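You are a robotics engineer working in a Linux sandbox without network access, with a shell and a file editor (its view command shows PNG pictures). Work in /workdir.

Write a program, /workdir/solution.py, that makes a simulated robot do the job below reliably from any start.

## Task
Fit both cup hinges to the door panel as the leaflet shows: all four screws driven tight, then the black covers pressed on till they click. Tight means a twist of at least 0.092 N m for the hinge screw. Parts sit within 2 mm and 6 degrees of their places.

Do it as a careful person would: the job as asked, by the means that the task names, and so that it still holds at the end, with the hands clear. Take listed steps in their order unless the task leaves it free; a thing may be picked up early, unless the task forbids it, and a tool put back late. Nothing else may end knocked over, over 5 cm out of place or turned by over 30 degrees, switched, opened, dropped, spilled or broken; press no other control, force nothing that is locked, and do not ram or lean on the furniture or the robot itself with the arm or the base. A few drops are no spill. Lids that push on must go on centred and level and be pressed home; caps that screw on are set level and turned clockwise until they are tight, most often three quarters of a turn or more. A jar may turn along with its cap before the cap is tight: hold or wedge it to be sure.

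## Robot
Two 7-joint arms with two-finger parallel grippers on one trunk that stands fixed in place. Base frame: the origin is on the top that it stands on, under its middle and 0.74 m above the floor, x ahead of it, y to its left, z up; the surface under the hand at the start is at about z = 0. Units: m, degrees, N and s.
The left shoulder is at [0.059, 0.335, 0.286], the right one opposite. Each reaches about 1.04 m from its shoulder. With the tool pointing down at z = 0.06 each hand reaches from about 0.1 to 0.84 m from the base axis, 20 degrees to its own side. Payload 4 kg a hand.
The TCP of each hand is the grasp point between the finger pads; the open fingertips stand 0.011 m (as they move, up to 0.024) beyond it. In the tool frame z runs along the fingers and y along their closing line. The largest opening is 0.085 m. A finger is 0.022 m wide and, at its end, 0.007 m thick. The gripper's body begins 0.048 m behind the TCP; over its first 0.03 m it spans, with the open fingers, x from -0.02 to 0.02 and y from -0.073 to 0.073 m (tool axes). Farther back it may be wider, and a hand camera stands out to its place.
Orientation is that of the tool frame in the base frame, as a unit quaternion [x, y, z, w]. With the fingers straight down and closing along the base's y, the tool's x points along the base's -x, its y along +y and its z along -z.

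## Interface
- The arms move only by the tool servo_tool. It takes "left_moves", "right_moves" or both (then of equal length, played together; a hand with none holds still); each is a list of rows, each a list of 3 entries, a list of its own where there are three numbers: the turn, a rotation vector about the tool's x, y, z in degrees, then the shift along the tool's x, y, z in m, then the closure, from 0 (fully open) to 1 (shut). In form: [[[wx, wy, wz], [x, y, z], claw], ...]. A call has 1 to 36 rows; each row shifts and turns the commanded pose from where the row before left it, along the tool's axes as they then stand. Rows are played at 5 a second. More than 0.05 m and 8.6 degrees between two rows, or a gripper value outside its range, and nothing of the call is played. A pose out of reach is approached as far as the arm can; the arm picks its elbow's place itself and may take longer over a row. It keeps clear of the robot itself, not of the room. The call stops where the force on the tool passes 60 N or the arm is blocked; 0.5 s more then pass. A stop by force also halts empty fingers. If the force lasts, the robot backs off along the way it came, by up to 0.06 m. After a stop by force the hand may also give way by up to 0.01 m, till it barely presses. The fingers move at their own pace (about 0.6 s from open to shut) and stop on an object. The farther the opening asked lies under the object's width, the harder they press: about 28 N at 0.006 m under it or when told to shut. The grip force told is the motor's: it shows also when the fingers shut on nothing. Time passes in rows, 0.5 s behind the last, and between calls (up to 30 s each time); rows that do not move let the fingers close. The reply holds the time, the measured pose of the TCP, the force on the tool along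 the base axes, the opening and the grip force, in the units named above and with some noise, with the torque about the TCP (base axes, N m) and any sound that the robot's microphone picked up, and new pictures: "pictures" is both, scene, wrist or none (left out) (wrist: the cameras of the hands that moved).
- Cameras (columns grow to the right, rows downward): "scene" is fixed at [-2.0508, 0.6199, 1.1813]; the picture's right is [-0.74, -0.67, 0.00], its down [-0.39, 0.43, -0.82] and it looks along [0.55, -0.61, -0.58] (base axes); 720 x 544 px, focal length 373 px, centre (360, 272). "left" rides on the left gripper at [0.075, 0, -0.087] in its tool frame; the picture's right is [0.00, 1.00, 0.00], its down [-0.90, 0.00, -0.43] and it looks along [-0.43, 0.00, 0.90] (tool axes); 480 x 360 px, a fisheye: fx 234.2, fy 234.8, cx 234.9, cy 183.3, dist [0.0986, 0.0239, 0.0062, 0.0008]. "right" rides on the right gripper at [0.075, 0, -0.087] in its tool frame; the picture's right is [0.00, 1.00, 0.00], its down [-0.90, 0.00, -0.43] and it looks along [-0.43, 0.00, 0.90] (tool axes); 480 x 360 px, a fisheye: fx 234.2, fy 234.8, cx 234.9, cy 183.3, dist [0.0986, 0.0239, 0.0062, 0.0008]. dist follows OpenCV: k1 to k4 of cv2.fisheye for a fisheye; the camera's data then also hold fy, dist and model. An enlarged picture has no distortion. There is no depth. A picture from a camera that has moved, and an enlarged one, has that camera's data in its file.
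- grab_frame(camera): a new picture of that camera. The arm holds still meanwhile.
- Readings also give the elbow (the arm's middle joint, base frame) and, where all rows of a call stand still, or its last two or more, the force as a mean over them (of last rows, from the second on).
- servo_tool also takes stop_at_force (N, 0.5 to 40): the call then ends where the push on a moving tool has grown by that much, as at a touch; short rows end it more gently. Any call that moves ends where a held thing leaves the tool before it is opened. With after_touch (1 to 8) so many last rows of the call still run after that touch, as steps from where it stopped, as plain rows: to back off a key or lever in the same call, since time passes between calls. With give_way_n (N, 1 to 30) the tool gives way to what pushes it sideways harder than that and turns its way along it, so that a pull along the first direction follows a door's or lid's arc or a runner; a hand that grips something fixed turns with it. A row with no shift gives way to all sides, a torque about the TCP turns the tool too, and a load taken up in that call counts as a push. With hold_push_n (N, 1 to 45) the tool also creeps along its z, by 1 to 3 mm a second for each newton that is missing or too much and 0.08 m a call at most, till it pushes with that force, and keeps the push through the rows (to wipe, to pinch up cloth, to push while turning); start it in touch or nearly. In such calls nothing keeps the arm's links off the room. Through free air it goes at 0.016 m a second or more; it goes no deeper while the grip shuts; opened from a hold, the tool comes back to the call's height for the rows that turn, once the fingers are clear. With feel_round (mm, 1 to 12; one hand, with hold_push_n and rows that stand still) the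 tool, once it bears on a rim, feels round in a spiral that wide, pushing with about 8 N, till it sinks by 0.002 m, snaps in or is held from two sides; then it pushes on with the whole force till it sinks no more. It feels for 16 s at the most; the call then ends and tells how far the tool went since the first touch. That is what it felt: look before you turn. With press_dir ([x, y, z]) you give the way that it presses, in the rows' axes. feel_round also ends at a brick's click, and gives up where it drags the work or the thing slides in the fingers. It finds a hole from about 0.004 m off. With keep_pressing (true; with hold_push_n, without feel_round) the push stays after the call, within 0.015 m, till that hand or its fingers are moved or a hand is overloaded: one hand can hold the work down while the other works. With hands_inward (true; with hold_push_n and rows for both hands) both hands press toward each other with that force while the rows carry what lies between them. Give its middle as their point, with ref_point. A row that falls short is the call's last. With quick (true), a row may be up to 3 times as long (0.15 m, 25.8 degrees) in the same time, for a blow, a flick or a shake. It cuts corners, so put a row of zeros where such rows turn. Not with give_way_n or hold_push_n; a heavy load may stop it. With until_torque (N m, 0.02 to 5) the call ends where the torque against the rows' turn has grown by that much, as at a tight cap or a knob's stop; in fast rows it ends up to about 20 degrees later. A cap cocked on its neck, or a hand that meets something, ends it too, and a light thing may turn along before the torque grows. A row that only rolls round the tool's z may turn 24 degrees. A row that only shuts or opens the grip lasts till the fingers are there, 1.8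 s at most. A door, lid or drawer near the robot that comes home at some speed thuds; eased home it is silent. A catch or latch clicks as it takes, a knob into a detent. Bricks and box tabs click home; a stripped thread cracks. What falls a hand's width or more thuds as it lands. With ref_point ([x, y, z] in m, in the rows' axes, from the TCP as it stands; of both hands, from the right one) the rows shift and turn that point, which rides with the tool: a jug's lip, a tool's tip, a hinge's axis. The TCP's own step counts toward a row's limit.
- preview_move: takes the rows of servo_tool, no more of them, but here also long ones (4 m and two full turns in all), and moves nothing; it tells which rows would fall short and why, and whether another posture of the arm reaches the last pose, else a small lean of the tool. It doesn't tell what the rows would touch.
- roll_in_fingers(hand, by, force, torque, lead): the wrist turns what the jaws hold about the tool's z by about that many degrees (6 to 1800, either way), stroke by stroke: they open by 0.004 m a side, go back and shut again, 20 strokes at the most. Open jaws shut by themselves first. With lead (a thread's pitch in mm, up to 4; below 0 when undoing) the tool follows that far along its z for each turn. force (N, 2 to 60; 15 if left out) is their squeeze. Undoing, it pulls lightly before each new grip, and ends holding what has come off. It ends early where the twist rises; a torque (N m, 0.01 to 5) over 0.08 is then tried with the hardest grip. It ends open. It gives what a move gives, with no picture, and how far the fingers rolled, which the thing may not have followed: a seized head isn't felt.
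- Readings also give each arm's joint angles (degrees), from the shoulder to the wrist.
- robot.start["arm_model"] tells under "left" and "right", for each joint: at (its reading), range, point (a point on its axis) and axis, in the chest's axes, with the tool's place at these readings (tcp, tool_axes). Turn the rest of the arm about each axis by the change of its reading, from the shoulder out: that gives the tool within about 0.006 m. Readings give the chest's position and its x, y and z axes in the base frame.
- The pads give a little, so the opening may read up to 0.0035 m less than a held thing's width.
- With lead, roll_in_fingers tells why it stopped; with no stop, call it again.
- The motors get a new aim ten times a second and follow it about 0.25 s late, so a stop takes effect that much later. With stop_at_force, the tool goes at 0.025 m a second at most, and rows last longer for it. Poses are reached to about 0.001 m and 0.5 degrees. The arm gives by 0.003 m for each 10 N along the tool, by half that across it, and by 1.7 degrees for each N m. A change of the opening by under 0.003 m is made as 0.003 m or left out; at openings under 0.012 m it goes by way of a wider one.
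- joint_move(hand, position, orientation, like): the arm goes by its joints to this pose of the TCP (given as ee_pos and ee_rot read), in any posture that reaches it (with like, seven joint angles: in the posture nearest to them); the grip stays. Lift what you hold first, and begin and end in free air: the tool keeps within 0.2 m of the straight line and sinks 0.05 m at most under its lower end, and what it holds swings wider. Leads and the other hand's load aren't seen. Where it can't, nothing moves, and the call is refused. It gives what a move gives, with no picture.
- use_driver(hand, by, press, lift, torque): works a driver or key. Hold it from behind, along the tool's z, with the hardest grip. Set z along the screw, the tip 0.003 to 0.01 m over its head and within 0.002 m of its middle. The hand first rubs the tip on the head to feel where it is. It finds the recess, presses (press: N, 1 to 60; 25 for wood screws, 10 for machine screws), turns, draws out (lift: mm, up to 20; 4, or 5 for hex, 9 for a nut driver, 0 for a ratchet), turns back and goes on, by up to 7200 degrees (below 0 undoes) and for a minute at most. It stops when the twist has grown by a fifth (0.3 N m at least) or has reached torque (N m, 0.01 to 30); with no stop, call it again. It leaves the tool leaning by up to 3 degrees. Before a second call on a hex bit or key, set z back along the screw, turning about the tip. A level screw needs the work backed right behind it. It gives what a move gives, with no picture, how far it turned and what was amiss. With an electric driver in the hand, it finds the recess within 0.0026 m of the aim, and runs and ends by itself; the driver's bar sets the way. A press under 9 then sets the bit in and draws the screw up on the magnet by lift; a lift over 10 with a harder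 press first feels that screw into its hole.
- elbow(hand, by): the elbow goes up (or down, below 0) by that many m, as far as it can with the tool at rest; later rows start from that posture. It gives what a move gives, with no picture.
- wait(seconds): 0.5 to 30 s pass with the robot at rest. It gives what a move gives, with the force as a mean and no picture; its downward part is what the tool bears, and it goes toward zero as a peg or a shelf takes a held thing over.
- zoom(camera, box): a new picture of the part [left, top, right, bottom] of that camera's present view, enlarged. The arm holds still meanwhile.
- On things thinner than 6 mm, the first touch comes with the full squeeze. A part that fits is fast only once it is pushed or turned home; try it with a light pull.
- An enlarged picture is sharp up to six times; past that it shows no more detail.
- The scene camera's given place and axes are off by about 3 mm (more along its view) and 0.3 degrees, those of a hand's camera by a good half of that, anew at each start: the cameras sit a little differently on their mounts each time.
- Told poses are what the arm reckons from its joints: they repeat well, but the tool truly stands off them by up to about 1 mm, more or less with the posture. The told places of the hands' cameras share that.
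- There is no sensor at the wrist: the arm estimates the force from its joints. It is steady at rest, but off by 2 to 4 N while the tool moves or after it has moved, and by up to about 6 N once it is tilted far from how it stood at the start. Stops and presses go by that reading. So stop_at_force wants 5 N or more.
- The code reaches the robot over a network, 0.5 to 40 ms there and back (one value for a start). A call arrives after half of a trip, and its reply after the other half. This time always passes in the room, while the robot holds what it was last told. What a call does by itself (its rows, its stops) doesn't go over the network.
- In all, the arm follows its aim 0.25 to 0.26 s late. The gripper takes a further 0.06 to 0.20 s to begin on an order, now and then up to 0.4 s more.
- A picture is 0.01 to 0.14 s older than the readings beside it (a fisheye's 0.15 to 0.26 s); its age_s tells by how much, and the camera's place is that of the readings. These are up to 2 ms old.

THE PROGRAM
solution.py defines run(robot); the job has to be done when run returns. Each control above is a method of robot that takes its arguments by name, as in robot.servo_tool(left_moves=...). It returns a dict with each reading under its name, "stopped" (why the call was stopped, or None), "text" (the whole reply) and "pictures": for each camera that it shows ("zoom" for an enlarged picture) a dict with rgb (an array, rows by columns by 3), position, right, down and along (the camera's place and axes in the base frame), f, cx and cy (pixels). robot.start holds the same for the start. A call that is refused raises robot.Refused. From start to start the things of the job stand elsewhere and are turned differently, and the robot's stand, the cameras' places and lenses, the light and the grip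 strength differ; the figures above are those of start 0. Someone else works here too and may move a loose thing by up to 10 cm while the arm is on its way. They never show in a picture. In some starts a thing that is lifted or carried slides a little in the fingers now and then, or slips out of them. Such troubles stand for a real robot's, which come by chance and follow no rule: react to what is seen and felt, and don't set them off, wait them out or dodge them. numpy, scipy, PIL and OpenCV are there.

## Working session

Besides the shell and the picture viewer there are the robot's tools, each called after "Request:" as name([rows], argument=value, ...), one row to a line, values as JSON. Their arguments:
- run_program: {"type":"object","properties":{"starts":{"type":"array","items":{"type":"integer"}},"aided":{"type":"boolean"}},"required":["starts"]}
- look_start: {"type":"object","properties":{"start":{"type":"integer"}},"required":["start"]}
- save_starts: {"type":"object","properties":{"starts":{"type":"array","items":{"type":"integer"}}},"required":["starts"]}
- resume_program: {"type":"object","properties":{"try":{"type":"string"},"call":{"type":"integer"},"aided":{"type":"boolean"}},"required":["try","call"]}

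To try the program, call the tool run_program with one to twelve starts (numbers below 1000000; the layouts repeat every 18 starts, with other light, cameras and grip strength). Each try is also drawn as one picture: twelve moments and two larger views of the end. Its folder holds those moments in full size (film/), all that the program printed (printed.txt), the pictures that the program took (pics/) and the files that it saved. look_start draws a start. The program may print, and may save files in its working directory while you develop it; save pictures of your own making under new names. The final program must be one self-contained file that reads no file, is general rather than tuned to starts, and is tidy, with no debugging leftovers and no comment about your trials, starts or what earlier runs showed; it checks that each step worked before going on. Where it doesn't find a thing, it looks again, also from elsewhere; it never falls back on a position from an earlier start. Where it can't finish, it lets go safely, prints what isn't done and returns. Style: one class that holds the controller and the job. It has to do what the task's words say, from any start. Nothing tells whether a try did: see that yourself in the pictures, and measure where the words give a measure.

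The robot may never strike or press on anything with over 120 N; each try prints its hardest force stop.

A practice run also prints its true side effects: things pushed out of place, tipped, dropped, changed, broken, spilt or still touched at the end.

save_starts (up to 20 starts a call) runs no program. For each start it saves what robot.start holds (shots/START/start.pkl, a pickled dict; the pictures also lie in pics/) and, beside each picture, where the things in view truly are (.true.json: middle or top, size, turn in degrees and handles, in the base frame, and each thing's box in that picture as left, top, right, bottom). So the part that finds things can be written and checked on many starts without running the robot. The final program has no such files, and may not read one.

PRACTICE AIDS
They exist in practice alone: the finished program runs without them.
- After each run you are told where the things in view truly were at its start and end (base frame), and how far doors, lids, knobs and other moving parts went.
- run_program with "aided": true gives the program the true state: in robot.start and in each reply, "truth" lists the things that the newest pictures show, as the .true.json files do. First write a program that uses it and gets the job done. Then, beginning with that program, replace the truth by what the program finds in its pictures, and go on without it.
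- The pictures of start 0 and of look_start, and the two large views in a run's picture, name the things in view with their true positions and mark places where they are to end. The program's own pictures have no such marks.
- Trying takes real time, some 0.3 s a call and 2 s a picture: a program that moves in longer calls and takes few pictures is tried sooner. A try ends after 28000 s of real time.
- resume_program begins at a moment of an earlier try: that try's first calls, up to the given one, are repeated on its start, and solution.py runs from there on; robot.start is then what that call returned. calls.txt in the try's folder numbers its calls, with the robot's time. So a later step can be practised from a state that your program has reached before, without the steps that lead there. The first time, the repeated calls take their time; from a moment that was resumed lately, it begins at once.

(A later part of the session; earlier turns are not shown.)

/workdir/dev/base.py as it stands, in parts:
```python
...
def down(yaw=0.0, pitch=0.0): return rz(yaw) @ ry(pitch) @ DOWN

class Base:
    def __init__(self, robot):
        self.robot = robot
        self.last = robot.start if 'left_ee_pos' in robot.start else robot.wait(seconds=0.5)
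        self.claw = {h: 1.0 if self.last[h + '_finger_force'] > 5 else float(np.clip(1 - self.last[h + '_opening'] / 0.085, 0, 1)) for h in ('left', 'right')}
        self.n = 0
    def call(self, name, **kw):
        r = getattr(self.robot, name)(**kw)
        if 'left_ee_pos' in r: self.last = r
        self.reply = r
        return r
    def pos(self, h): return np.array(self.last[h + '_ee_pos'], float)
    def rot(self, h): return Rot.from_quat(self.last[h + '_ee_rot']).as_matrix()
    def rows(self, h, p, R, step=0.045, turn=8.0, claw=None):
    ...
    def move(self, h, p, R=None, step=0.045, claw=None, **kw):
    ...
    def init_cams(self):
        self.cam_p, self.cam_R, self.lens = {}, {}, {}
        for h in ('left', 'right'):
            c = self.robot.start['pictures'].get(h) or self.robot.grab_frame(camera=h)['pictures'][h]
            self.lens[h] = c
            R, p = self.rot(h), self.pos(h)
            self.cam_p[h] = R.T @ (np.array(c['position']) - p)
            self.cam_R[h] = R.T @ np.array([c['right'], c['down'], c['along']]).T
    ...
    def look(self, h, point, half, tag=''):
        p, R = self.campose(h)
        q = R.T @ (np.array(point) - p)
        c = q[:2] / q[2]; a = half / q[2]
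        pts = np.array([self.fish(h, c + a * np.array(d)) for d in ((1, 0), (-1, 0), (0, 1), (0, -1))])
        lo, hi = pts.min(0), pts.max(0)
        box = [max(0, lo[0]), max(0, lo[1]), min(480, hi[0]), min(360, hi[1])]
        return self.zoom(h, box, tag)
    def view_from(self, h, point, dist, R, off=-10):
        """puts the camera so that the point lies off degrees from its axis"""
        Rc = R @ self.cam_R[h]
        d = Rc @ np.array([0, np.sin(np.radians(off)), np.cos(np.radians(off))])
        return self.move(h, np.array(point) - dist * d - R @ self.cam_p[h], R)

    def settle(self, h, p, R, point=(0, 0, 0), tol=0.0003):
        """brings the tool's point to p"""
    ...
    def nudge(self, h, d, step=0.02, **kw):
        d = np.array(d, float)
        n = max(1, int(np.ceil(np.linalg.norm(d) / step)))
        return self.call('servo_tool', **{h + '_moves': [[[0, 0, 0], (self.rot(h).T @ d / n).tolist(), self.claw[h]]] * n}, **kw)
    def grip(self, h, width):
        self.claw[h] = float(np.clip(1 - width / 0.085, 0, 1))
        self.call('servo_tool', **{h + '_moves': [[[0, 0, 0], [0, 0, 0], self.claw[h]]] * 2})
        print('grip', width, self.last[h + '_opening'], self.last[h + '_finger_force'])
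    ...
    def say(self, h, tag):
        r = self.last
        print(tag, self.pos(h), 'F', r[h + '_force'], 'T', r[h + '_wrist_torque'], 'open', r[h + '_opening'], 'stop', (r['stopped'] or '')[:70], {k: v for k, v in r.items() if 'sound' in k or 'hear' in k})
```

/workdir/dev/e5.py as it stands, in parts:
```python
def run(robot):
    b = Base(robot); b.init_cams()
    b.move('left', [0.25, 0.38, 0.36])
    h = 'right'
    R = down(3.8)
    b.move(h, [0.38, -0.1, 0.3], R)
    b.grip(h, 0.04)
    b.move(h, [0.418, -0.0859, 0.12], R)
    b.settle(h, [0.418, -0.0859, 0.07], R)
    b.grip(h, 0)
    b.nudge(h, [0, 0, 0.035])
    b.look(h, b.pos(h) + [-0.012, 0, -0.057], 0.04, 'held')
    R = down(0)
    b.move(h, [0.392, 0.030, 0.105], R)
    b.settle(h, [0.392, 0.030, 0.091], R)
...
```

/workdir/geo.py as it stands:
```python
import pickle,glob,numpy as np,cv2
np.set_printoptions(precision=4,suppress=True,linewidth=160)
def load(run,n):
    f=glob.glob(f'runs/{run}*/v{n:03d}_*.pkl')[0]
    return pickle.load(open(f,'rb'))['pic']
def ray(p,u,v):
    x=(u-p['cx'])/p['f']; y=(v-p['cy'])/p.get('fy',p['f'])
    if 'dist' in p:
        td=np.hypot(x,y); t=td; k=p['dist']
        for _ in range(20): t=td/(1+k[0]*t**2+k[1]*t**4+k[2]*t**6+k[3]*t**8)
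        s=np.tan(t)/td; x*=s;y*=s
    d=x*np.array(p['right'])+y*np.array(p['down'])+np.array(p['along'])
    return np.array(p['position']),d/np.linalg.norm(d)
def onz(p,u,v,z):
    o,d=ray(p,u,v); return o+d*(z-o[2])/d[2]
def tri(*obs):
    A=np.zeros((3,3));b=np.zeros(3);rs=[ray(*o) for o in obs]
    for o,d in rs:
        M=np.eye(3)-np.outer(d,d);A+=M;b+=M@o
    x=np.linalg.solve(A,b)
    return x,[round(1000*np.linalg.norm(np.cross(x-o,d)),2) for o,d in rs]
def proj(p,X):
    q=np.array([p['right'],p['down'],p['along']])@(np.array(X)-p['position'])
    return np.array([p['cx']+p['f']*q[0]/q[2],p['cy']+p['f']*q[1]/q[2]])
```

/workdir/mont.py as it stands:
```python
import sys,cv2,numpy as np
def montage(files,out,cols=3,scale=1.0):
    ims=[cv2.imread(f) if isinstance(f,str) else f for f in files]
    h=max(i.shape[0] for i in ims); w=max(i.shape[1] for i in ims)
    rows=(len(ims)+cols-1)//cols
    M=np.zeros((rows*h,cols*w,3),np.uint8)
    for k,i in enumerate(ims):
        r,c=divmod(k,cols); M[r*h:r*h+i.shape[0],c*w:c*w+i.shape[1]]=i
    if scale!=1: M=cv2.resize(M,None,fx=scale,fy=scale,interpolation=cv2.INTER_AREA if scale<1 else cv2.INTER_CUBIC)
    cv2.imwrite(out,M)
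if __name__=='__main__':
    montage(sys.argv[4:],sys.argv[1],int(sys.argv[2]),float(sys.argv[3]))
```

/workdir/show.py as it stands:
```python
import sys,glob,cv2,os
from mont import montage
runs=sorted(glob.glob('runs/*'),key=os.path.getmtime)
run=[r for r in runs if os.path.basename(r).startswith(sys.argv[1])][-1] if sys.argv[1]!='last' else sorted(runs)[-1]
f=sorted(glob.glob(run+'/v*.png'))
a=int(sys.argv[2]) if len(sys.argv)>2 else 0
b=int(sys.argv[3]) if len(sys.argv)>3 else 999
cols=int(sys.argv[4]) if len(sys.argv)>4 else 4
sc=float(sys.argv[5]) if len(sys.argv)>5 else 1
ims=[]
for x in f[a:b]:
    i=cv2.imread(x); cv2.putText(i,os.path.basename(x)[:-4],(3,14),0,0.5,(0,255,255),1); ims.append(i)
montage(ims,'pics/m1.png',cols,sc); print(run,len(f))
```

Request:
resume_program(try="007_start0", call=30)

```text
start 0: the program ran to its end; ended at 71 s after 41 calls; force stops 0; side effects: none; picture: runs/008_start0/film.png
truly, at the start (base frame, m): laminated door panel middle [0.305, 0.115, 0.009], turned -90.0 degrees; cup hinge middle [0.303, -0.138, 0.038], turned 154.0 degrees; cup hinge middle [0.408, -0.087, 0.038], turned -86.0 degrees; hinge screw middle [0.079, 0.067, 0.004], turned -77.0 degrees; hinge screw middle [0.193, -0.195, 0.004], turned 51.0 degrees; hinge screw middle [0.107, -0.022, 0.003], turned 76.0 degrees; hinge screw middle [0.091, 0.038, 0.003], turned 84.0 degrees; hinge cover middle [0.098, -0.13, 0.005], turned 176.0 degrees; hinge cover middle [0.49, -0.203, 0.005], turned 146.0 degrees; door hinges leaflet middle [0.556, 0.133, 0.133], turned -92.0 degrees; electric cross screwdriver middle [0.38, 0.332, 0.159], turned 0.0 degrees; plywood drawer bottom middle [0.422, -0.32, 0.084], turned -90.0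 degrees; way bar (green end pushed in: it drives in; red: o middle [0.38, 0.327, 0.108], slid to 0.005 (shut -0.005, open 0.005); electric cross screwdriver shaft middle [0.38, 0.333, 0.055], turned to -0.0 degrees (shut 0.0, open 360.0); tool block middle [0.38, 0.333, 0.035], turned 0.0 degrees; long divider middle [0.389, -0.32, 0.032], turned -90.0 degrees
truly, at the end (base frame, m): laminated door panel middle [0.305, 0.115, 0.009], turned -90.0 degrees; cup hinge middle [0.303, -0.138, 0.038], turned 154.0 degrees; cup hinge middle [0.384, 0.03, 0.044], turned -90.0 degrees; hinge screw middle [0.079, 0.067, 0.004], turned -77.0 degrees; hinge screw middle [0.279, 0.126, 0.021], turned 38.0 degrees; hinge screw middle [0.107, -0.022, 0.003], turned 76.0 degrees; hinge screw middle [0.091, 0.038, 0.003], turned 84.0 degrees; hinge cover middle [0.098, -0.13, 0.005], turned 176.0 degrees; hinge cover middle [0.49, -0.203, 0.005], turned 146.0 degrees; screw block middle [0.145, 0.115, 0.008], turned -90.0 degrees; way bar (green end pushed in: it drives in; red: o middle [0.38, 0.327, 0.108], slid to 0.005 (shut -0.005, open 0.005); electric cross screwdriver shaft middle [0.38, 0.333, 0.055], turned to -0.0 degrees (shut 0.0, open 360.0); tool block middle [0.38, 0.333, 0.035], turned 0.0 degrees; electric cross screwdriver middle [0.38, 0.332, 0.159], turned 0.0 degrees; cross screwdriver middle [0.3, 0.413, 0.015], turned 0.0 degrees; door hinges leaflet middle [0.556, 0.133, 0.133], turned -92.0 degrees
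truly, parts that move: way bar (green end pushed in: it drives in; red: o slides from -5 (shut) to 5 (open) mm: 5 at the start, 5 to 5 on the way, 5 at the end; electric cross screwdriver shaft turns from 0 (shut) to 360 (open) degrees: -0 at the start, -0 to -0 on the way, -0 at the end
grip 0.02 0.02 0.1
settle 1 [ 0.28 -0.06 -0.4 ] J [-86.5, -54.7, -143.9, 84.3, -36.9, 53.2, 83.7]
grip 0 0.0087 27.5
settle 9 [-0.27  0.27  0.4 ] J [-109.7, -35.4, -137.9, 131.5, -49.8, 30.6, 101.4]
grip 0.02 0.02 0.2
```

```bash
cd /workdir; python3 show.py last 0 16 5 0.8; tail -2 $(ls -d runs/* | tail -1)/calls.txt
```

```text
runs/008_start0 9
70 70.6 s servo_tool
71 70.6 s zoom
```

View /workdir/pics/m1.png

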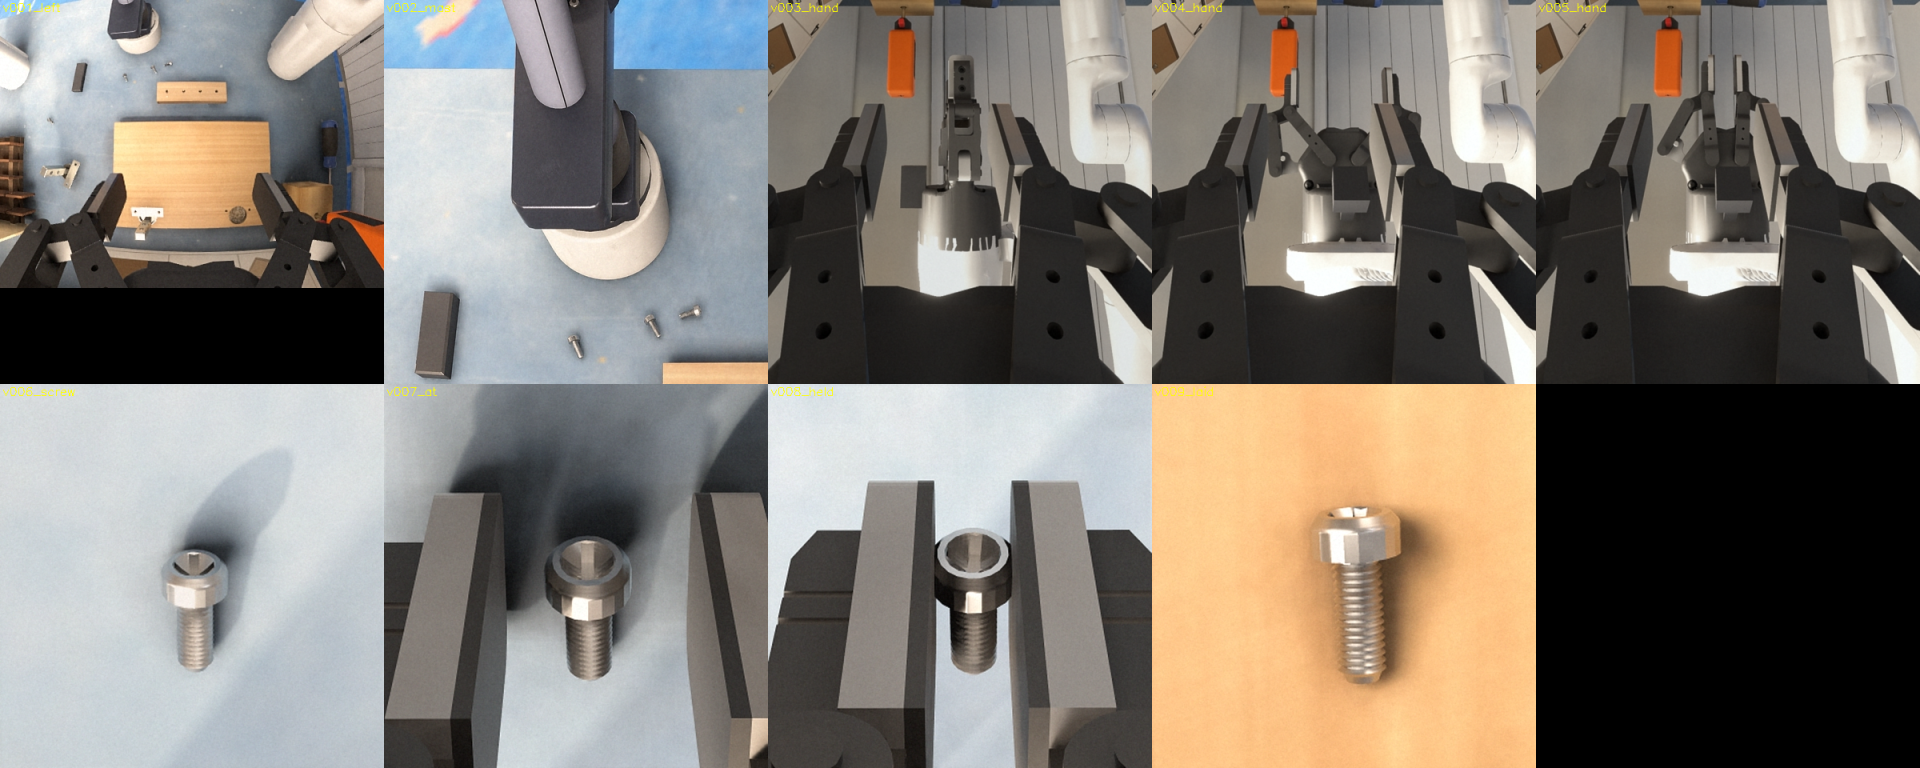

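```bash
cd /workdir; python3 - <<'E'
from geo import *
p=load('008',9)
print([onz(p,u,v,z) for u,v,z in [(200,183,.0225),(311,183,.0225),(262,372,.020)]])
p=load('008',2)
print('mast',[onz(p,u,v,z) for u,v,z in [(275,349,0),(357,275,0),(200,300,0)]], p['position'])
p=load('007',4)
print('holes',onz(p,116,244,.0195),onz(p,373,243,.0195))
E
cat > dev/e7.py <<'E'
def run(robot):
    b = Base(robot); b.init_cams()
    h = 'left'
    th = 58
    R = down(-90, th)
    print(R)
    b.move(h, [0.28, 0.12, 0.15], down(0))
    b.move(h, [0.28, 0.11, 0.10], R)
    head = np.array([0.2792, 0.1205, 0.0225])
    G = [-0.0085, 0, 0.021]
    b.settle(h, head + [0, 0, 0.01], R, G)
    b.look(h, head, 0.02, 'hover')
    b.settle(h, head, R, G)
    b.say(h, 'at')
    b.look(h, head, 0.02, 'at')
    b.grip(h, 0)
    b.nudge(h, [0, 0, 0.03])
    b.look(h, head + [0, 0, 0.03], 0.02, 'held')
    b.move(h, [0.28, 0.11, 0.13], down(0, 0))
    R = down(0, th - 79)
    tip = np.array(G) + 0.0145 * np.array([np.sin(np.radians(79 - th)), 0, np.cos(np.radians(79 - th))])
    hole = np.array([0.373, 0.0525, 0.0195])
    b.move(h, hole + [-0.02, 0, 0.05] - R @ tip, R)
    b.settle(h, hole + [0, 0, 0.003], R, tip)
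    b.look(h, hole + [0, 0, 0.005], 0.02, 'over')
    b.move('right', [0.4, -0.15, 0.25], down(0))
    b.view_from('right', hole, 0.24, down(90, -45), off=-15)
    b.look('right', hole + [0, 0, 0.01], 0.02, 'side')
    b.nudge(h, [0, 0, -0.008], step=0.001, stop_at_force=5)
    b.say(h, 'in')
    print(b.pos(h) + b.rot(h) @ tip)
    b.look(h, hole + [0, 0, 0.005], 0.02, 'in')
    b.look('right', hole + [0, 0, 0.01], 0.02, 'side')
    b.grip(h, 0.015)
    b.look(h, hole + [0, 0, 0.005], 0.02, 'open')
    b.nudge(h, [-0.01, 0, 0.03])
    b.look('right', hole + [0, 0, 0.01], 0.02, 'side')
E
cat dev/base.py dev/e7.py > solution.py
```

```text
[array([0.2842, 0.1198, 0.0225]), array([0.2753, 0.1198, 0.0225]), array([0.2793, 0.1351, 0.02  ])]
mast [array([ 0.0491, -0.0087,  0.    ]), array([-0.0016,  0.0437,  0.    ]), array([ 0.0159, -0.0582,  0.    ])] [0.2789 0.0998 0.3627]
holes [0.3743 0.0091 0.0195] [0.3742 0.0534 0.0195]
```

```bash
cd /workdir; sed -i 's/0.2792, 0.1205/0.2797, 0.1205/' dev/e7.py; cat dev/base.py dev/e7.py > solution.py
```

```text
(no output)
```

Request:
resume_program(try="008_start0", call=70)

```text
start 0: the program ran to its end; ended at 113 s after 53 calls; force stops 0; side effects: none; picture: runs/009_start0/film.png
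truly, at the start (base frame, m): laminated door panel middle [0.305, 0.115, 0.009], turned -90.0 degrees; cup hinge middle [0.303, -0.138, 0.038], turned 154.0 degrees; cup hinge middle [0.408, -0.087, 0.038], turned -86.0 degrees; hinge screw middle [0.079, 0.067, 0.004], turned -77.0 degrees; hinge screw middle [0.193, -0.195, 0.004], turned 51.0 degrees; hinge screw middle [0.107, -0.022, 0.003], turned 76.0 degrees; hinge screw middle [0.091, 0.038, 0.003], turned 84.0 degrees; hinge cover middle [0.098, -0.13, 0.005], turned 176.0 degrees; hinge cover middle [0.49, -0.203, 0.005], turned 146.0 degrees; door hinges leaflet middle [0.556, 0.133, 0.133], turned -92.0 degrees; electric cross screwdriver middle [0.38, 0.332, 0.159], turned 0.0 degrees; plywood drawer bottom middle [0.422, -0.32, 0.084], turned -90.0 degrees; way bar (green end pushed in: it drives in; red: o middle [0.38, 0.327, 0.108], slid to 0.005 (shut -0.005, open 0.005); electric cross screwdriver shaft middle [0.38, 0.333, 0.055], turned to -0.0 degrees (shut 0.0, open 360.0); tool block middle [0.38, 0.333, 0.035], turned 0.0 degrees; long divider middle [0.389, -0.32, 0.032], turned -90.0 degrees
truly, at the end (base frame, m): laminated door panel middle [0.312, 0.118, 0.009], turned -90.0 degrees; cup hinge middle [0.303, -0.138, 0.038], turned 154.0 degrees; cup hinge middle [0.391, 0.033, 0.044], turned -90.0 degrees; hinge screw middle [0.079, 0.067, 0.004], turned -77.0 degrees; hinge screw middle [0.366, 0.094, 0.021], turned 42.0 degrees; hinge screw middle [0.107, -0.022, 0.003], turned 76.0 degrees; hinge screw middle [0.091, 0.038, 0.003], turned 84.0 degrees; door hinges leaflet middle [0.556, 0.133, 0.133], turned -92.0 degrees; screw block middle [0.145, 0.115, 0.008], turned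 -90.0 degrees; tool block middle [0.38, 0.333, 0.035], turned 0.0 degrees; electric cross screwdriver middle [0.38, 0.332, 0.159], turned 0.0 degrees; plywood drawer bottom middle [0.422, -0.32, 0.084], turned -90.0 degrees; long divider middle [0.389, -0.32, 0.032], turned -90.0 degrees; long divider middle [0.353, -0.32, 0.032], turned -90.0 degrees; short divider middle [0.317, -0.32, 0.032], turned -90.0 degrees; divider rack middle [0.335, -0.32, 0.013], turned -90.0 degrees
truly, parts that move: way bar (green end pushed in: it drives in; red: o slides from -5 (shut) to 5 (open) mm: 5 at the start, 5 to 5 on the way, 5 at the end; electric cross screwdriver shaft turns from 0 (shut) to 360 (open) degrees: -0 at the start, -0 to -0 on the way, -0 at the end
[[-1.17665714e-16  1.00000000e+00 -1.88304504e-16]
 [ 5.29919264e-01  2.22044605e-16  8.48048096e-01]
 [ 8.48048096e-01  0.00000000e+00 -5.29919264e-01]]
move left [0.28 0.11 0.1 ] err [-1.6  2.5 18.7] [-17.11 -18.15  31.55] F [1.5, -0.1, 0.5] stop  t 75.8 J [-125.0, -41.8, -175.6, 97.3, 10.1, 77.4, 175.4]
move left [0.2797 0.1072 0.0508] err [-3.7  5.  61.6] [-15.6  -18.06  29.35] F [-0.2, -0.1, -0.1] stop  t 76.5 J [-123.6, -43.5, -175.6, 96.7, 11.1, 77.8, 175.2]
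settle 8 [-0.12 -0.23  0.41] J [-123.1, -50.1, -174.3, 97.4, 10.3, 70.5, 174.9]
move left [0.2797 0.1072 0.0408] err [-1.9  4.4 11.2] [-14.04 -17.12  26.14] F [1.6, -0.8, 0.6] stop  t 83.1 J [-121.8, -51.5, -174.5, 96.2, 11.6, 72.0, 175.8]
settle 9 [ 0.67  0.18 -1.9 ] J [-122.2, -52.9, -174.4, 95.2, 11.1, 72.5, 176.5]
at [0.2785 0.1112 0.0453] F [-4.8, -1.7, 26.2] T [-0.33, 0.36, -0.15] open 0.02 stop  {}
grip 0 0.0097 27.8
move left [0.3575 0.0525 0.0536] err [-2.9  0.2  2.9] [ 0.38  0.02 -0.16] F [0.1, -0.9, 0.5] stop stopped in row 3 (left hand): the held thing left the tool; the commanded pose i t 96.7 J [-105.8, -35.2, -150.4, 126.8, -0.8, 8.3, 129.8]
settle 9 [0.49 0.57 0.53] J [-106.7, -35.6, -151.1, 126.8, -0.7, 7.6, 129.9]
in [0.3576 0.0528 0.0454] F [0.4, -0.5, -0.6] T [0.0, 0.07, 0.0] open 0.0 stop  {}
[0.37304973 0.05291439 0.01433546]
grip 0.015 0.0147 0.0
```

```bash
cd /workdir; python3 show.py last 0 16 5 0.8; tail -2 $(ls -d runs/* | tail -1)/calls.txt
```

```text
runs/009_start0 9
122 113.2 s servo_tool
123 113.2 s zoom
```

View /workdir/pics/m1.png

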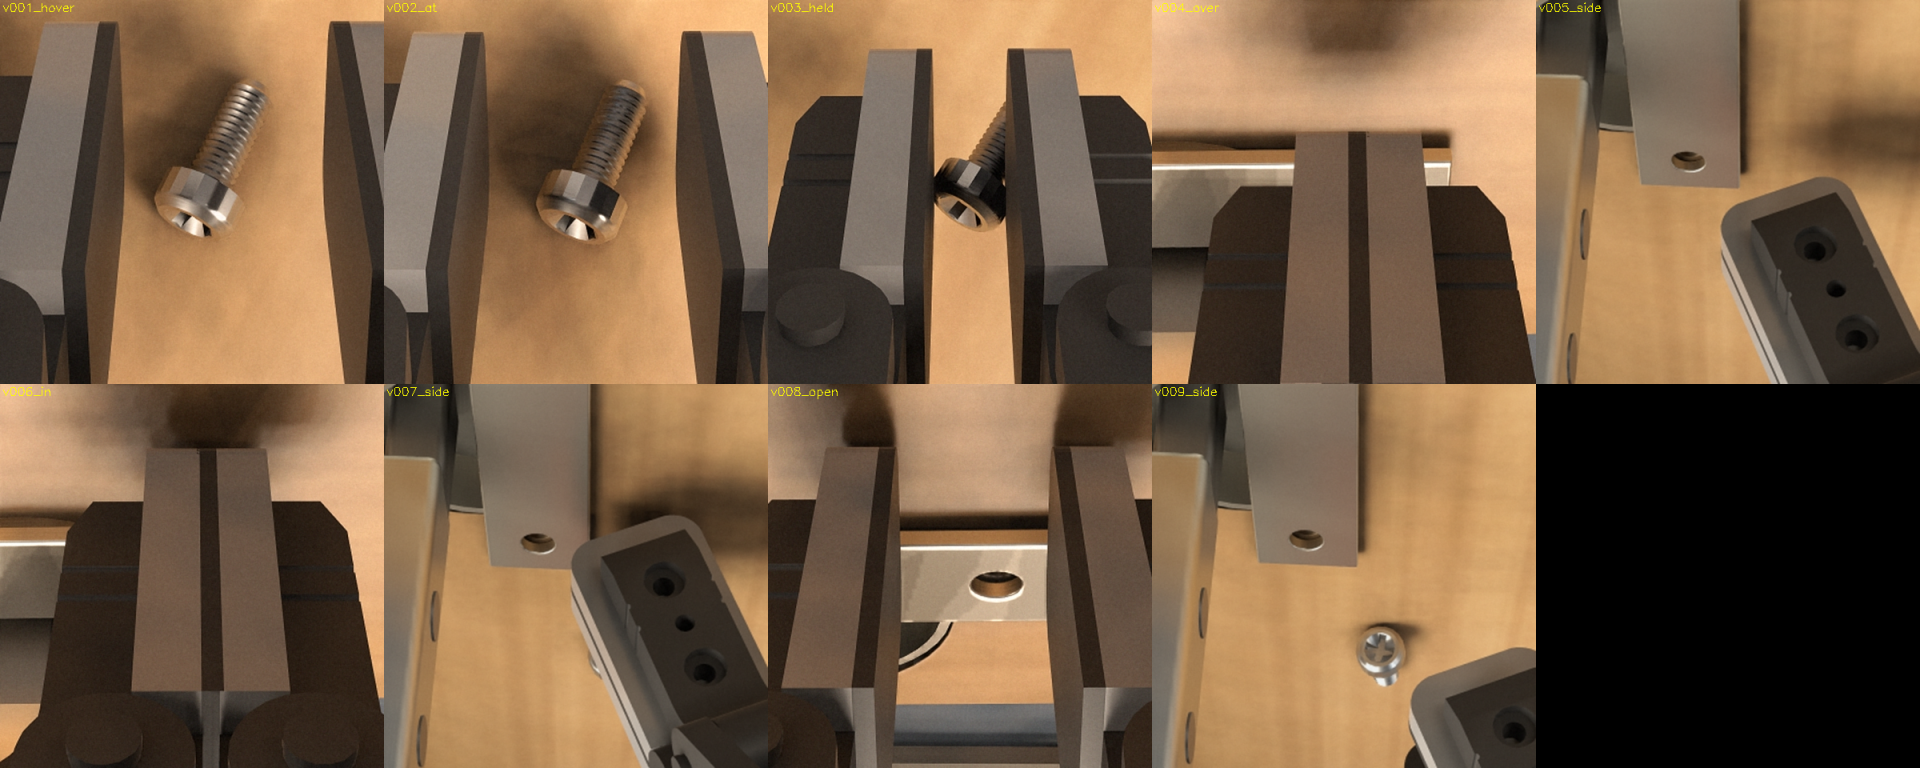

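```bash
cd /workdir
python3 - <<'E'
s=open('/workdir/dev/e7.py').read()
s=s.replace("'right'","'OTHER'").replace("h = 'left'","h = 'right'\n    b.move('left', [0.25, 0.38, 0.36], down(60))\n    b.move(h, [0.4, -0.1, 0.25], down(0))\n    b.grip(h, 0.02)").replace("'OTHER'","'left'")
s=s.replace("    print(R)\n","")
s=s.replace("b.move('left', [0.4, -0.15, 0.25], down(0))","b.move('left', [0.3, 0.25, 0.3], down(180))").replace("down(90, -45), off=-15)","down(270, -35), off=-15)")
s=s.replace("b.move('left', [0.3, 0.25, 0.3], down(180))","b.move('left', [0.25, 0.3, 0.36], down(150))\n    b.move('left', [0.3, 0.25, 0.3], down(235))").replace("down(270, -35)","down(285, -25)")
s=s.replace("0.2797, 0.1205","0.2793, 0.1205")
open('/workdir/dev/e7.py','w').write(s)
s=open('/workdir/dev/base.py').read()
s=s.replace("""        self.reply = r
""","""        self.reply = r
        self.log.append((name, kw, {k: v for k, v in r.items() if k not in ('pictures', 'text')}))
        pickle.dump(self.log, open('log.pkl', 'wb'))
""").replace("        self.n = 0\n","        self.n = 0\n        self.log = [('start', {}, {k: v for k, v in self.last.items() if k not in ('pictures', 'text')})]\n")
open('/workdir/dev/base.py','w').write(s)
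E
cat dev/base.py dev/e7.py > solution.py
```

```text
(no output)
```

Request:
resume_program(try="008_start0", call=70)

```text
start 0: the program ran to its end; ended at 115 s after 43 calls; force stops 0; side effects: none; picture: runs/010_start0/film.png
truly, at the start (base frame, m): laminated door panel middle [0.305, 0.115, 0.009], turned -90.0 degrees; cup hinge middle [0.303, -0.138, 0.038], turned 154.0 degrees; cup hinge middle [0.408, -0.087, 0.038], turned -86.0 degrees; hinge screw middle [0.079, 0.067, 0.004], turned -77.0 degrees; hinge screw middle [0.193, -0.195, 0.004], turned 51.0 degrees; hinge screw middle [0.107, -0.022, 0.003], turned 76.0 degrees; hinge screw middle [0.091, 0.038, 0.003], turned 84.0 degrees; hinge cover middle [0.098, -0.13, 0.005], turned 176.0 degrees; hinge cover middle [0.49, -0.203, 0.005], turned 146.0 degrees; door hinges leaflet middle [0.556, 0.133, 0.133], turned -92.0 degrees; electric cross screwdriver middle [0.38, 0.332, 0.159], turned 0.0 degrees; plywood drawer bottom middle [0.422, -0.32, 0.084], turned -90.0 degrees; way bar (green end pushed in: it drives in; red: o middle [0.38, 0.327, 0.108], slid to 0.005 (shut -0.005, open 0.005); electric cross screwdriver shaft middle [0.38, 0.333, 0.055], turned to -0.0 degrees (shut 0.0, open 360.0); tool block middle [0.38, 0.333, 0.035], turned 0.0 degrees; long divider middle [0.389, -0.32, 0.032], turned -90.0 degrees
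truly, at the end (base frame, m): laminated door panel middle [0.305, 0.115, 0.009], turned -90.0 degrees; cup hinge middle [0.303, -0.138, 0.038], turned 154.0 degrees; cup hinge middle [0.384, 0.03, 0.044], turned -89.0 degrees; hinge screw middle [0.079, 0.067, 0.004], turned -77.0 degrees; hinge screw middle [0.373, 0.053, 0.025], turned -176.0 degrees; hinge screw middle [0.107, -0.022, 0.003], turned 76.0 degrees; hinge screw middle [0.091, 0.038, 0.003], turned 84.0 degrees; hinge cover middle [0.49, -0.203, 0.005], turned 146.0 degrees; door hinges leaflet middle [0.556, 0.133, 0.133], turned -92.0 degrees; screw block middle [0.145, 0.115, 0.008], turned -90.0 degrees; electric cross screwdriver middle [0.38, 0.332, 0.159], turned 0.0 degrees; way bar (green end pushed in: it drives in; red: o middle [0.38, 0.327, 0.108], slid to 0.005 (shut -0.005, open 0.005); electric cross screwdriver shaft middle [0.38, 0.333, 0.055], turned to -0.0 degrees (shut 0.0, open 360.0); tool block middle [0.38, 0.333, 0.035], turned 0.0 degrees; cross screwdriver middle [0.3, 0.413, 0.015], turned 0.0 degrees; long divider middle [0.353, -0.32, 0.032], turned -90.0 degrees
truly, parts that move: way bar (green end pushed in: it drives in; red: o slides from -5 (shut) to 5 (open) mm: 5 at the start, 5 to 5 on the way, 5 at the end; electric cross screwdriver shaft turns from 0 (shut) to 360 (open) degrees: -0 at the start, -0 to -0 on the way, -0 at the end
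grip 0.02 0.02 0.0
settle 9 [0.   0.89 0.13] J [11.2, 65.2, -36.3, 135.7, 29.1, -45.1, 43.4]
settle 2 [ 0.2   0.09 -0.47] J [11.5, 66.8, -35.5, 135.2, 29.6, -45.9, 44.1]
at [0.2791 0.1071 0.0413] F [-1.6, 2.0, 0.1] T [-0.34, 0.09, -0.23] open 0.02 stop  {}
grip 0 0.0087 27.6
settle 2 [-0.05  0.05  0.06] J [32.8, 51.0, -49.0, 108.8, 76.9, 57.3, 53.8]
move left [0.3646 0.0861 0.1675] err [-1.   6.5  4.5] [ 0.4  -0.07 -0.91] F [0.3, 2.9, 0.8] stop  t 109.9 J [-138.9, -14.4, -152.3, 127.0, -49.3, 38.2, -79.7]
in [0.3573 0.0523 0.0522] F [-1.1, -0.8, -0.5] T [0.04, -0.08, -0.06] open 0.0087 stop stopped in row 6 (right hand): the force on the tool changed by as muc {}
[0.37281039 0.05251925 0.02116627]
grip 0.015 0.0147 0.0
```

```bash
cd /workdir; python3 show.py last 0 16 5 0.8; tail -2 $(ls -d runs/* | tail -1)/calls.txt
```

```text
runs/010_start0 9
112 114.7 s servo_tool
113 114.7 s zoom
```

View /workdir/pics/m1.png

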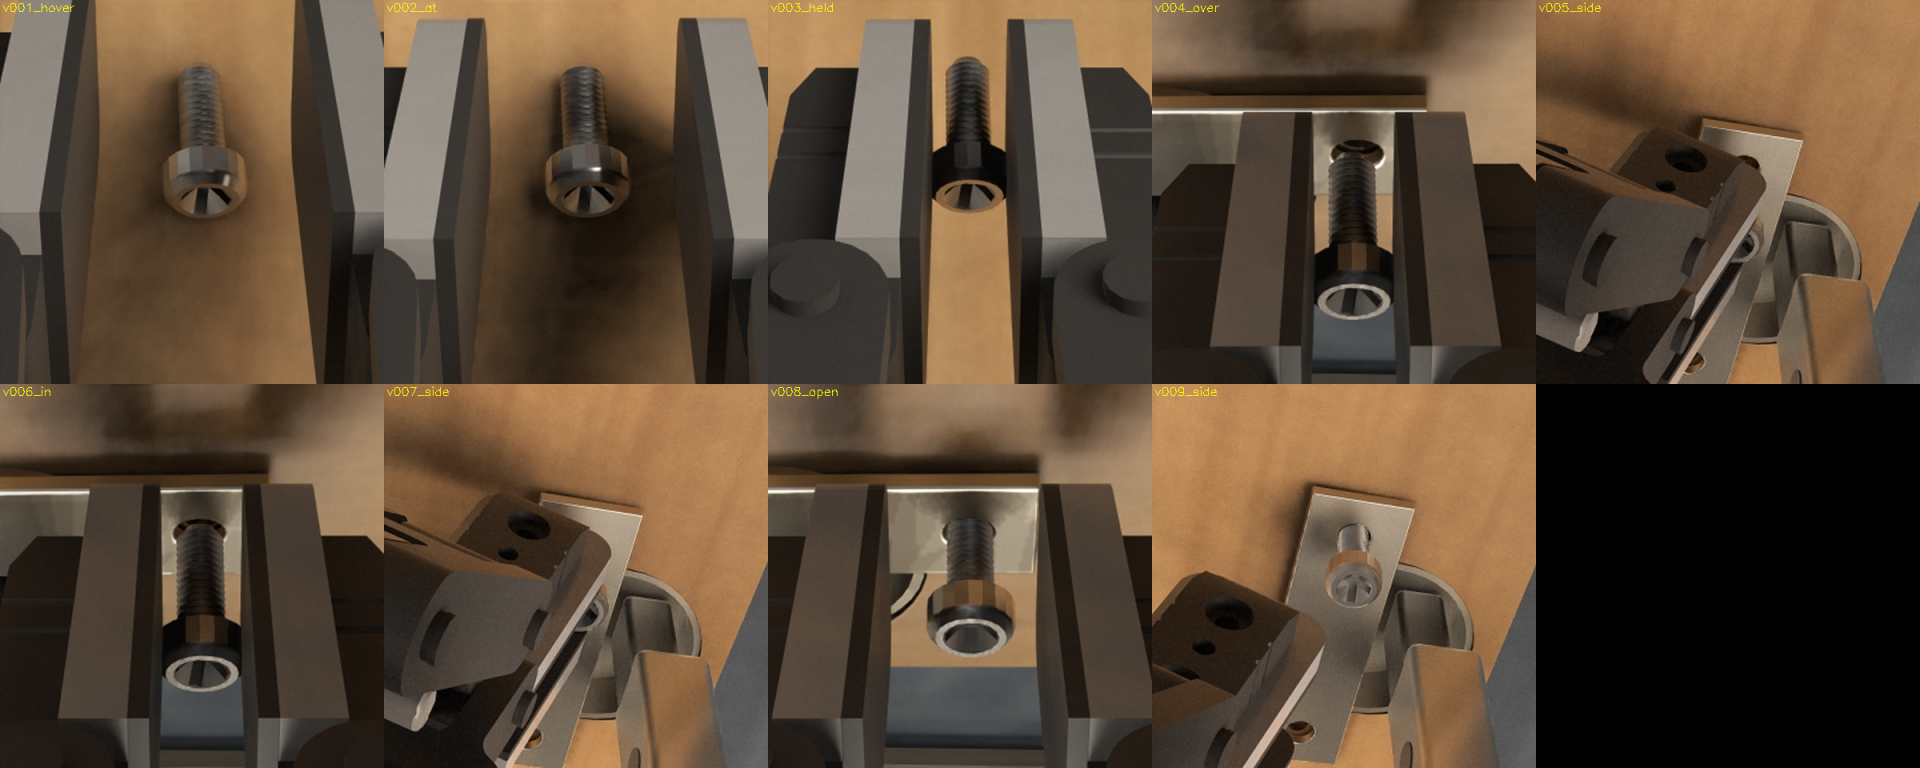

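```bash
cd /workdir
cat > dev/e8.py <<'E'
def run(robot):
    b = Base(robot); b.init_cams()
    b.nudge('right', [-0.02, 0, 0.06])
    b.move('right', [0.35, -0.15, 0.22], down(0))
    h = 'left'
    b.move(h, [0.3, 0.2, 0.38], down(250))
    r = b.call('joint_move', hand=h, position=[0.38, 0.332, 0.36], orientation=Rot.from_matrix(down(0)).as_quat().tolist(), like=[-10, 10, -30, 90, 10, 80, 150])
    print(r['time'], r['left_joint angles'], b.pos(h))
    b.grip(h, 0.07)
    b.look(h, [0.38, 0.332, 0.226], 0.04, 'top')
    b.move(h, [0.38, 0.3315, 0.26], down(0))
    b.settle(h, [0.38, 0.3315, 0.205], down(0))
    b.grip(h, 0)
    b.say(h, 'gripped')
    b.nudge(h, [0, 0, 0.1], step=0.01)
    b.say(h, 'lifted')
    tip = np.array([0, 0, 0.199])
    b.look(h, b.pos(h) + b.rot(h) @ tip, 0.05, 'tip')
    b.move(h, [0.373, 0.0525, 0.30], down(0))
    b.settle(h, [0.373, 0.0525, 0.0335 + 0.006], down(0), tip)
    b.look(h, [0.373, 0.0525, 0.035], 0.03, 'tip')
    b.view_from('right', [0.373, 0.0525, 0.035], 0.24, down(70, -45), off=-15)
    b.look('right', [0.373, 0.0525, 0.04], 0.03, 'side')
    r = b.call('use_driver', hand=h, by=7200, press=12, lift=5, torque=0.13)
    print('\n'.join(l for l in r['text'].split('\n') if not l.startswith(('right', 'chest'))))
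    b.look(h, [0.373, 0.0525, 0.035], 0.03, 'tip')
    b.look('right', [0.373, 0.0525, 0.04], 0.03, 'side')
E
cat dev/base.py dev/e8.py > solution.py
```

```text
(no output)
```

Request:
resume_program(try="010_start0", call=112)

```text
start 0: the program ran to its end; ended at 184 s after 38 calls; force stops 0; side effects: hg tools power is still touched; picture: runs/011_start0/film.png
truly, at the start (base frame, m): laminated door panel middle [0.305, 0.115, 0.009], turned -90.0 degrees; cup hinge middle [0.303, -0.138, 0.038], turned 154.0 degrees; cup hinge middle [0.408, -0.087, 0.038], turned -86.0 degrees; hinge screw middle [0.079, 0.067, 0.004], turned -77.0 degrees; hinge screw middle [0.193, -0.195, 0.004], turned 51.0 degrees; hinge screw middle [0.107, -0.022, 0.003], turned 76.0 degrees; hinge screw middle [0.091, 0.038, 0.003], turned 84.0 degrees; hinge cover middle [0.098, -0.13, 0.005], turned 176.0 degrees; hinge cover middle [0.49, -0.203, 0.005], turned 146.0 degrees; door hinges leaflet middle [0.556, 0.133, 0.133], turned -92.0 degrees; electric cross screwdriver middle [0.38, 0.332, 0.159], turned 0.0 degrees; plywood drawer bottom middle [0.422, -0.32, 0.084], turned -90.0 degrees; way bar (green end pushed in: it drives in; red: o middle [0.38, 0.327, 0.108], slid to 0.005 (shut -0.005, open 0.005); electric cross screwdriver shaft middle [0.38, 0.333, 0.055], turned to -0.0 degrees (shut 0.0, open 360.0); tool block middle [0.38, 0.333, 0.035], turned 0.0 degrees; long divider middle [0.389, -0.32, 0.032], turned -90.0 degrees
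truly, at the end (base frame, m): laminated door panel middle [0.305, 0.115, 0.009], turned -90.0 degrees; cup hinge middle [0.303, -0.138, 0.038], turned 154.0 degrees; cup hinge middle [0.382, 0.03, 0.044], turned -89.0 degrees; hinge screw middle [0.079, 0.067, 0.004], turned -77.0 degrees; hinge screw middle [0.373, 0.053, 0.015], turned 148.0 degrees; hinge screw middle [0.107, -0.022, 0.003], turned 76.0 degrees; hinge screw middle [0.091, 0.038, 0.003], turned 84.0 degrees; hinge cover middle [0.098, -0.13, 0.005], turned 176.0 degrees; hinge cover middle [0.49, -0.203, 0.005], turned 146.0 degrees; electric cross screwdriver middle [0.373, 0.054, 0.174], turned 1.0 degrees; way bar (green end pushed in: it drives in; red: o middle [0.373, 0.048, 0.124], slid to 0.005 (shut -0.005, open 0.005); electric cross screwdriver shaft middle [0.373, 0.053, 0.07], turned to -1839.3 degrees (shut 0.0, open 360.0); door hinges leaflet middle [0.556, 0.133, 0.133], turned -92.0 degrees; screw block middle [0.145, 0.115, 0.008], turned -90.0 degrees; plywood drawer bottom middle [0.422, -0.32, 0.084], turned -90.0 degrees; long divider middle [0.353, -0.32, 0.032], turned -90.0 degrees
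truly, parts that move: way bar (green end pushed in: it drives in; red: o slides from -5 (shut) to 5 (open) mm: 5 at the start, 5 to 5 on the way, 5 at the end; electric cross screwdriver shaft turns from 0 (shut) to 360 (open) degrees: -0 at the start, -1839.3 to -0 on the way, -1839.3 at the end
133.6 [-70.9, 14.1, -85.6, 94.0, 13.9, 85.0, 164.3] [0.3803 0.3323 0.3604]
grip 0.07 0.0704 0.1
settle 9 [-0.1  0.1 -0.4] J [-56.2, 26.4, -75.5, 115.6, 29.7, 61.0, 146.7]
grip 0 0.0421 27.8
gripped [0.3797 0.3318 0.2055] F [0.8, 0.7, 0.1] T [-0.2, 0.14, -0.13] open 0.0421 stop  {}
lifted [0.38   0.3321 0.3052] F [0.9, 0.9, -2.5] T [-0.17, 0.26, -0.24] open 0.0421 stop  {}
settle 8 [0.09 0.2  0.39] J [0.8, 31.8, -62.4, 95.4, 29.2, 71.0, 110.5]
time: 184.1
left_ee_pos: [0.3726, 0.054, 0.2203]
left_ee_rot: [-0.012, 1.0, -0.007, 0.002]
left_force: [-0.6, -0.7, -5.3]
left_wrist_torque: [-0.09, -0.06, 0.1]
left_opening: 0.0421
left_finger_force: 27.9
left_joint angles: [0.9, 32.1, -61.3, 98.4, 30.1, 67.1, 108.4]
left_elbow: [0.279, 0.3352, 0.645]
heard: click
turned: 0.0
stopped: the twist has grown
```

```bash
cd /workdir; python3 show.py last 0 16 6 0.66; tail -4 $(ls -d runs/* | tail -1)/calls.txt
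```

```text
runs/011_start0 6
147 160.1 s zoom
148 184.1 s use_driver
149 184.1 s zoom
150 184.1 s zoom
```

View /workdir/pics/m1.png

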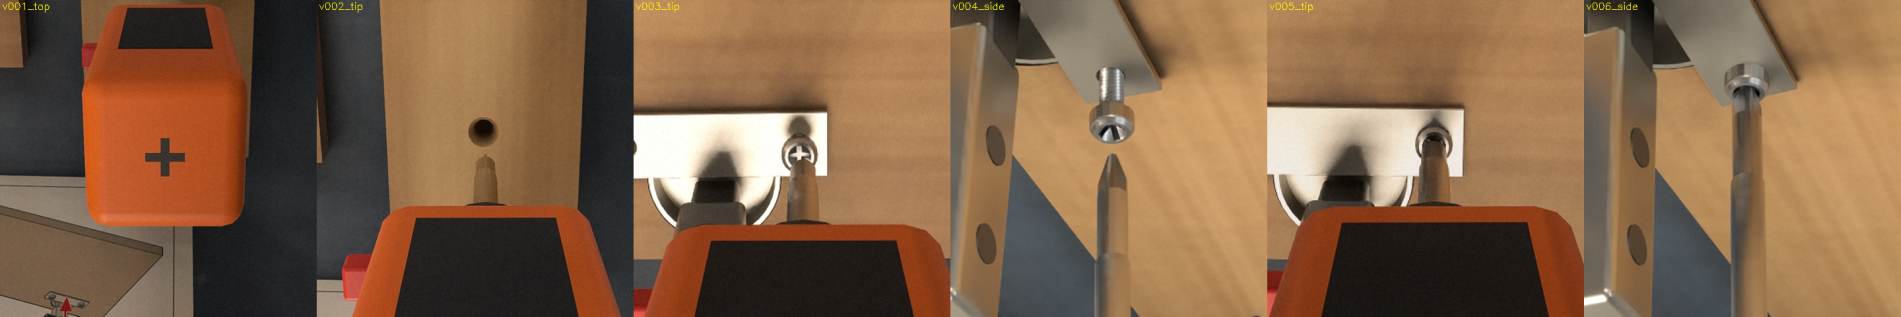

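```bash
cd /workdir
cat > dev/e9.py <<'E'
def run(robot):
    b = Base(robot); b.init_cams()
    h = 'left'
    b.nudge(h, [0, 0, 0.085], step=0.01)
    b.say(h, 'up')
    b.move(h, [0.38, 0.33, 0.30], down(0))
    b.settle(h, [0.3797, 0.3318, 0.275], down(0))
    b.look(h, [0.38, 0.332, 0.07], 0.03, 'block')
    b.nudge(h, [0, 0, -0.075], step=0.005, stop_at_force=8)
    b.say(h, 'back')
    b.grip(h, 0.07)
    b.move(h, [0.38, 0.332, 0.33])
    b.move(h, [0.25, 0.25, 0.33])
    h = 'right'
    b.move(h, [0.35, -0.1, 0.25], down(0))
    R = down(-124)
    b.move(h, [0.49, -0.2, 0.25], R)
    b.grip(h, 0.085)
    b.move(h, [0.49, -0.203, 0.08], R)
    b.look(h, [0.49, -0.203, 0.01], 0.045, 'cover')
    b.settle(h, [0.49, -0.203, 0.0205], R)
    b.grip(h, 0)
    b.say(h, 'cover')
    b.nudge(h, [0, 0, 0.05])
    b.look(h, b.pos(h) + [0, 0, -0.015], 0.045, 'held')
    b.move(h, [0.45, -0.15, 0.2], R)
    R = down(0.7)
    b.move(h, [0.35, -0.1, 0.2], R)
    b.move(h, [0.35, 0.03, 0.1], R)
    b.move(h, [0.36, 0.03, 0.05], R)
    b.settle(h, [0.3732, 0.0303, 0.049], R)
    b.look(h, [0.373, 0.03, 0.03], 0.045, 'over')
    b.view_from('left', [0.373, 0.03, 0.035], 0.26, down(-10, -30), off=-15)
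    b.look('left', [0.373, 0.03, 0.05], 0.05, 'side')
    b.nudge(h, [0, 0, -0.014], step=0.001, stop_at_force=6)
    b.say(h, 'touch')
    b.look('left', [0.373, 0.03, 0.05], 0.05, 'side')
    for i in range(8):
        b.nudge(h, [0, 0, -0.0015], step=0.0005)
        b.say(h, 'press')
        if 'heard' in b.last: break
    b.look(h, [0.373, 0.03, 0.03], 0.045, 'pressed')
    b.look('left', [0.373, 0.03, 0.05], 0.05, 'side')
E
cat dev/base.py dev/e9.py > solution.py
```

```text
(no output)
```

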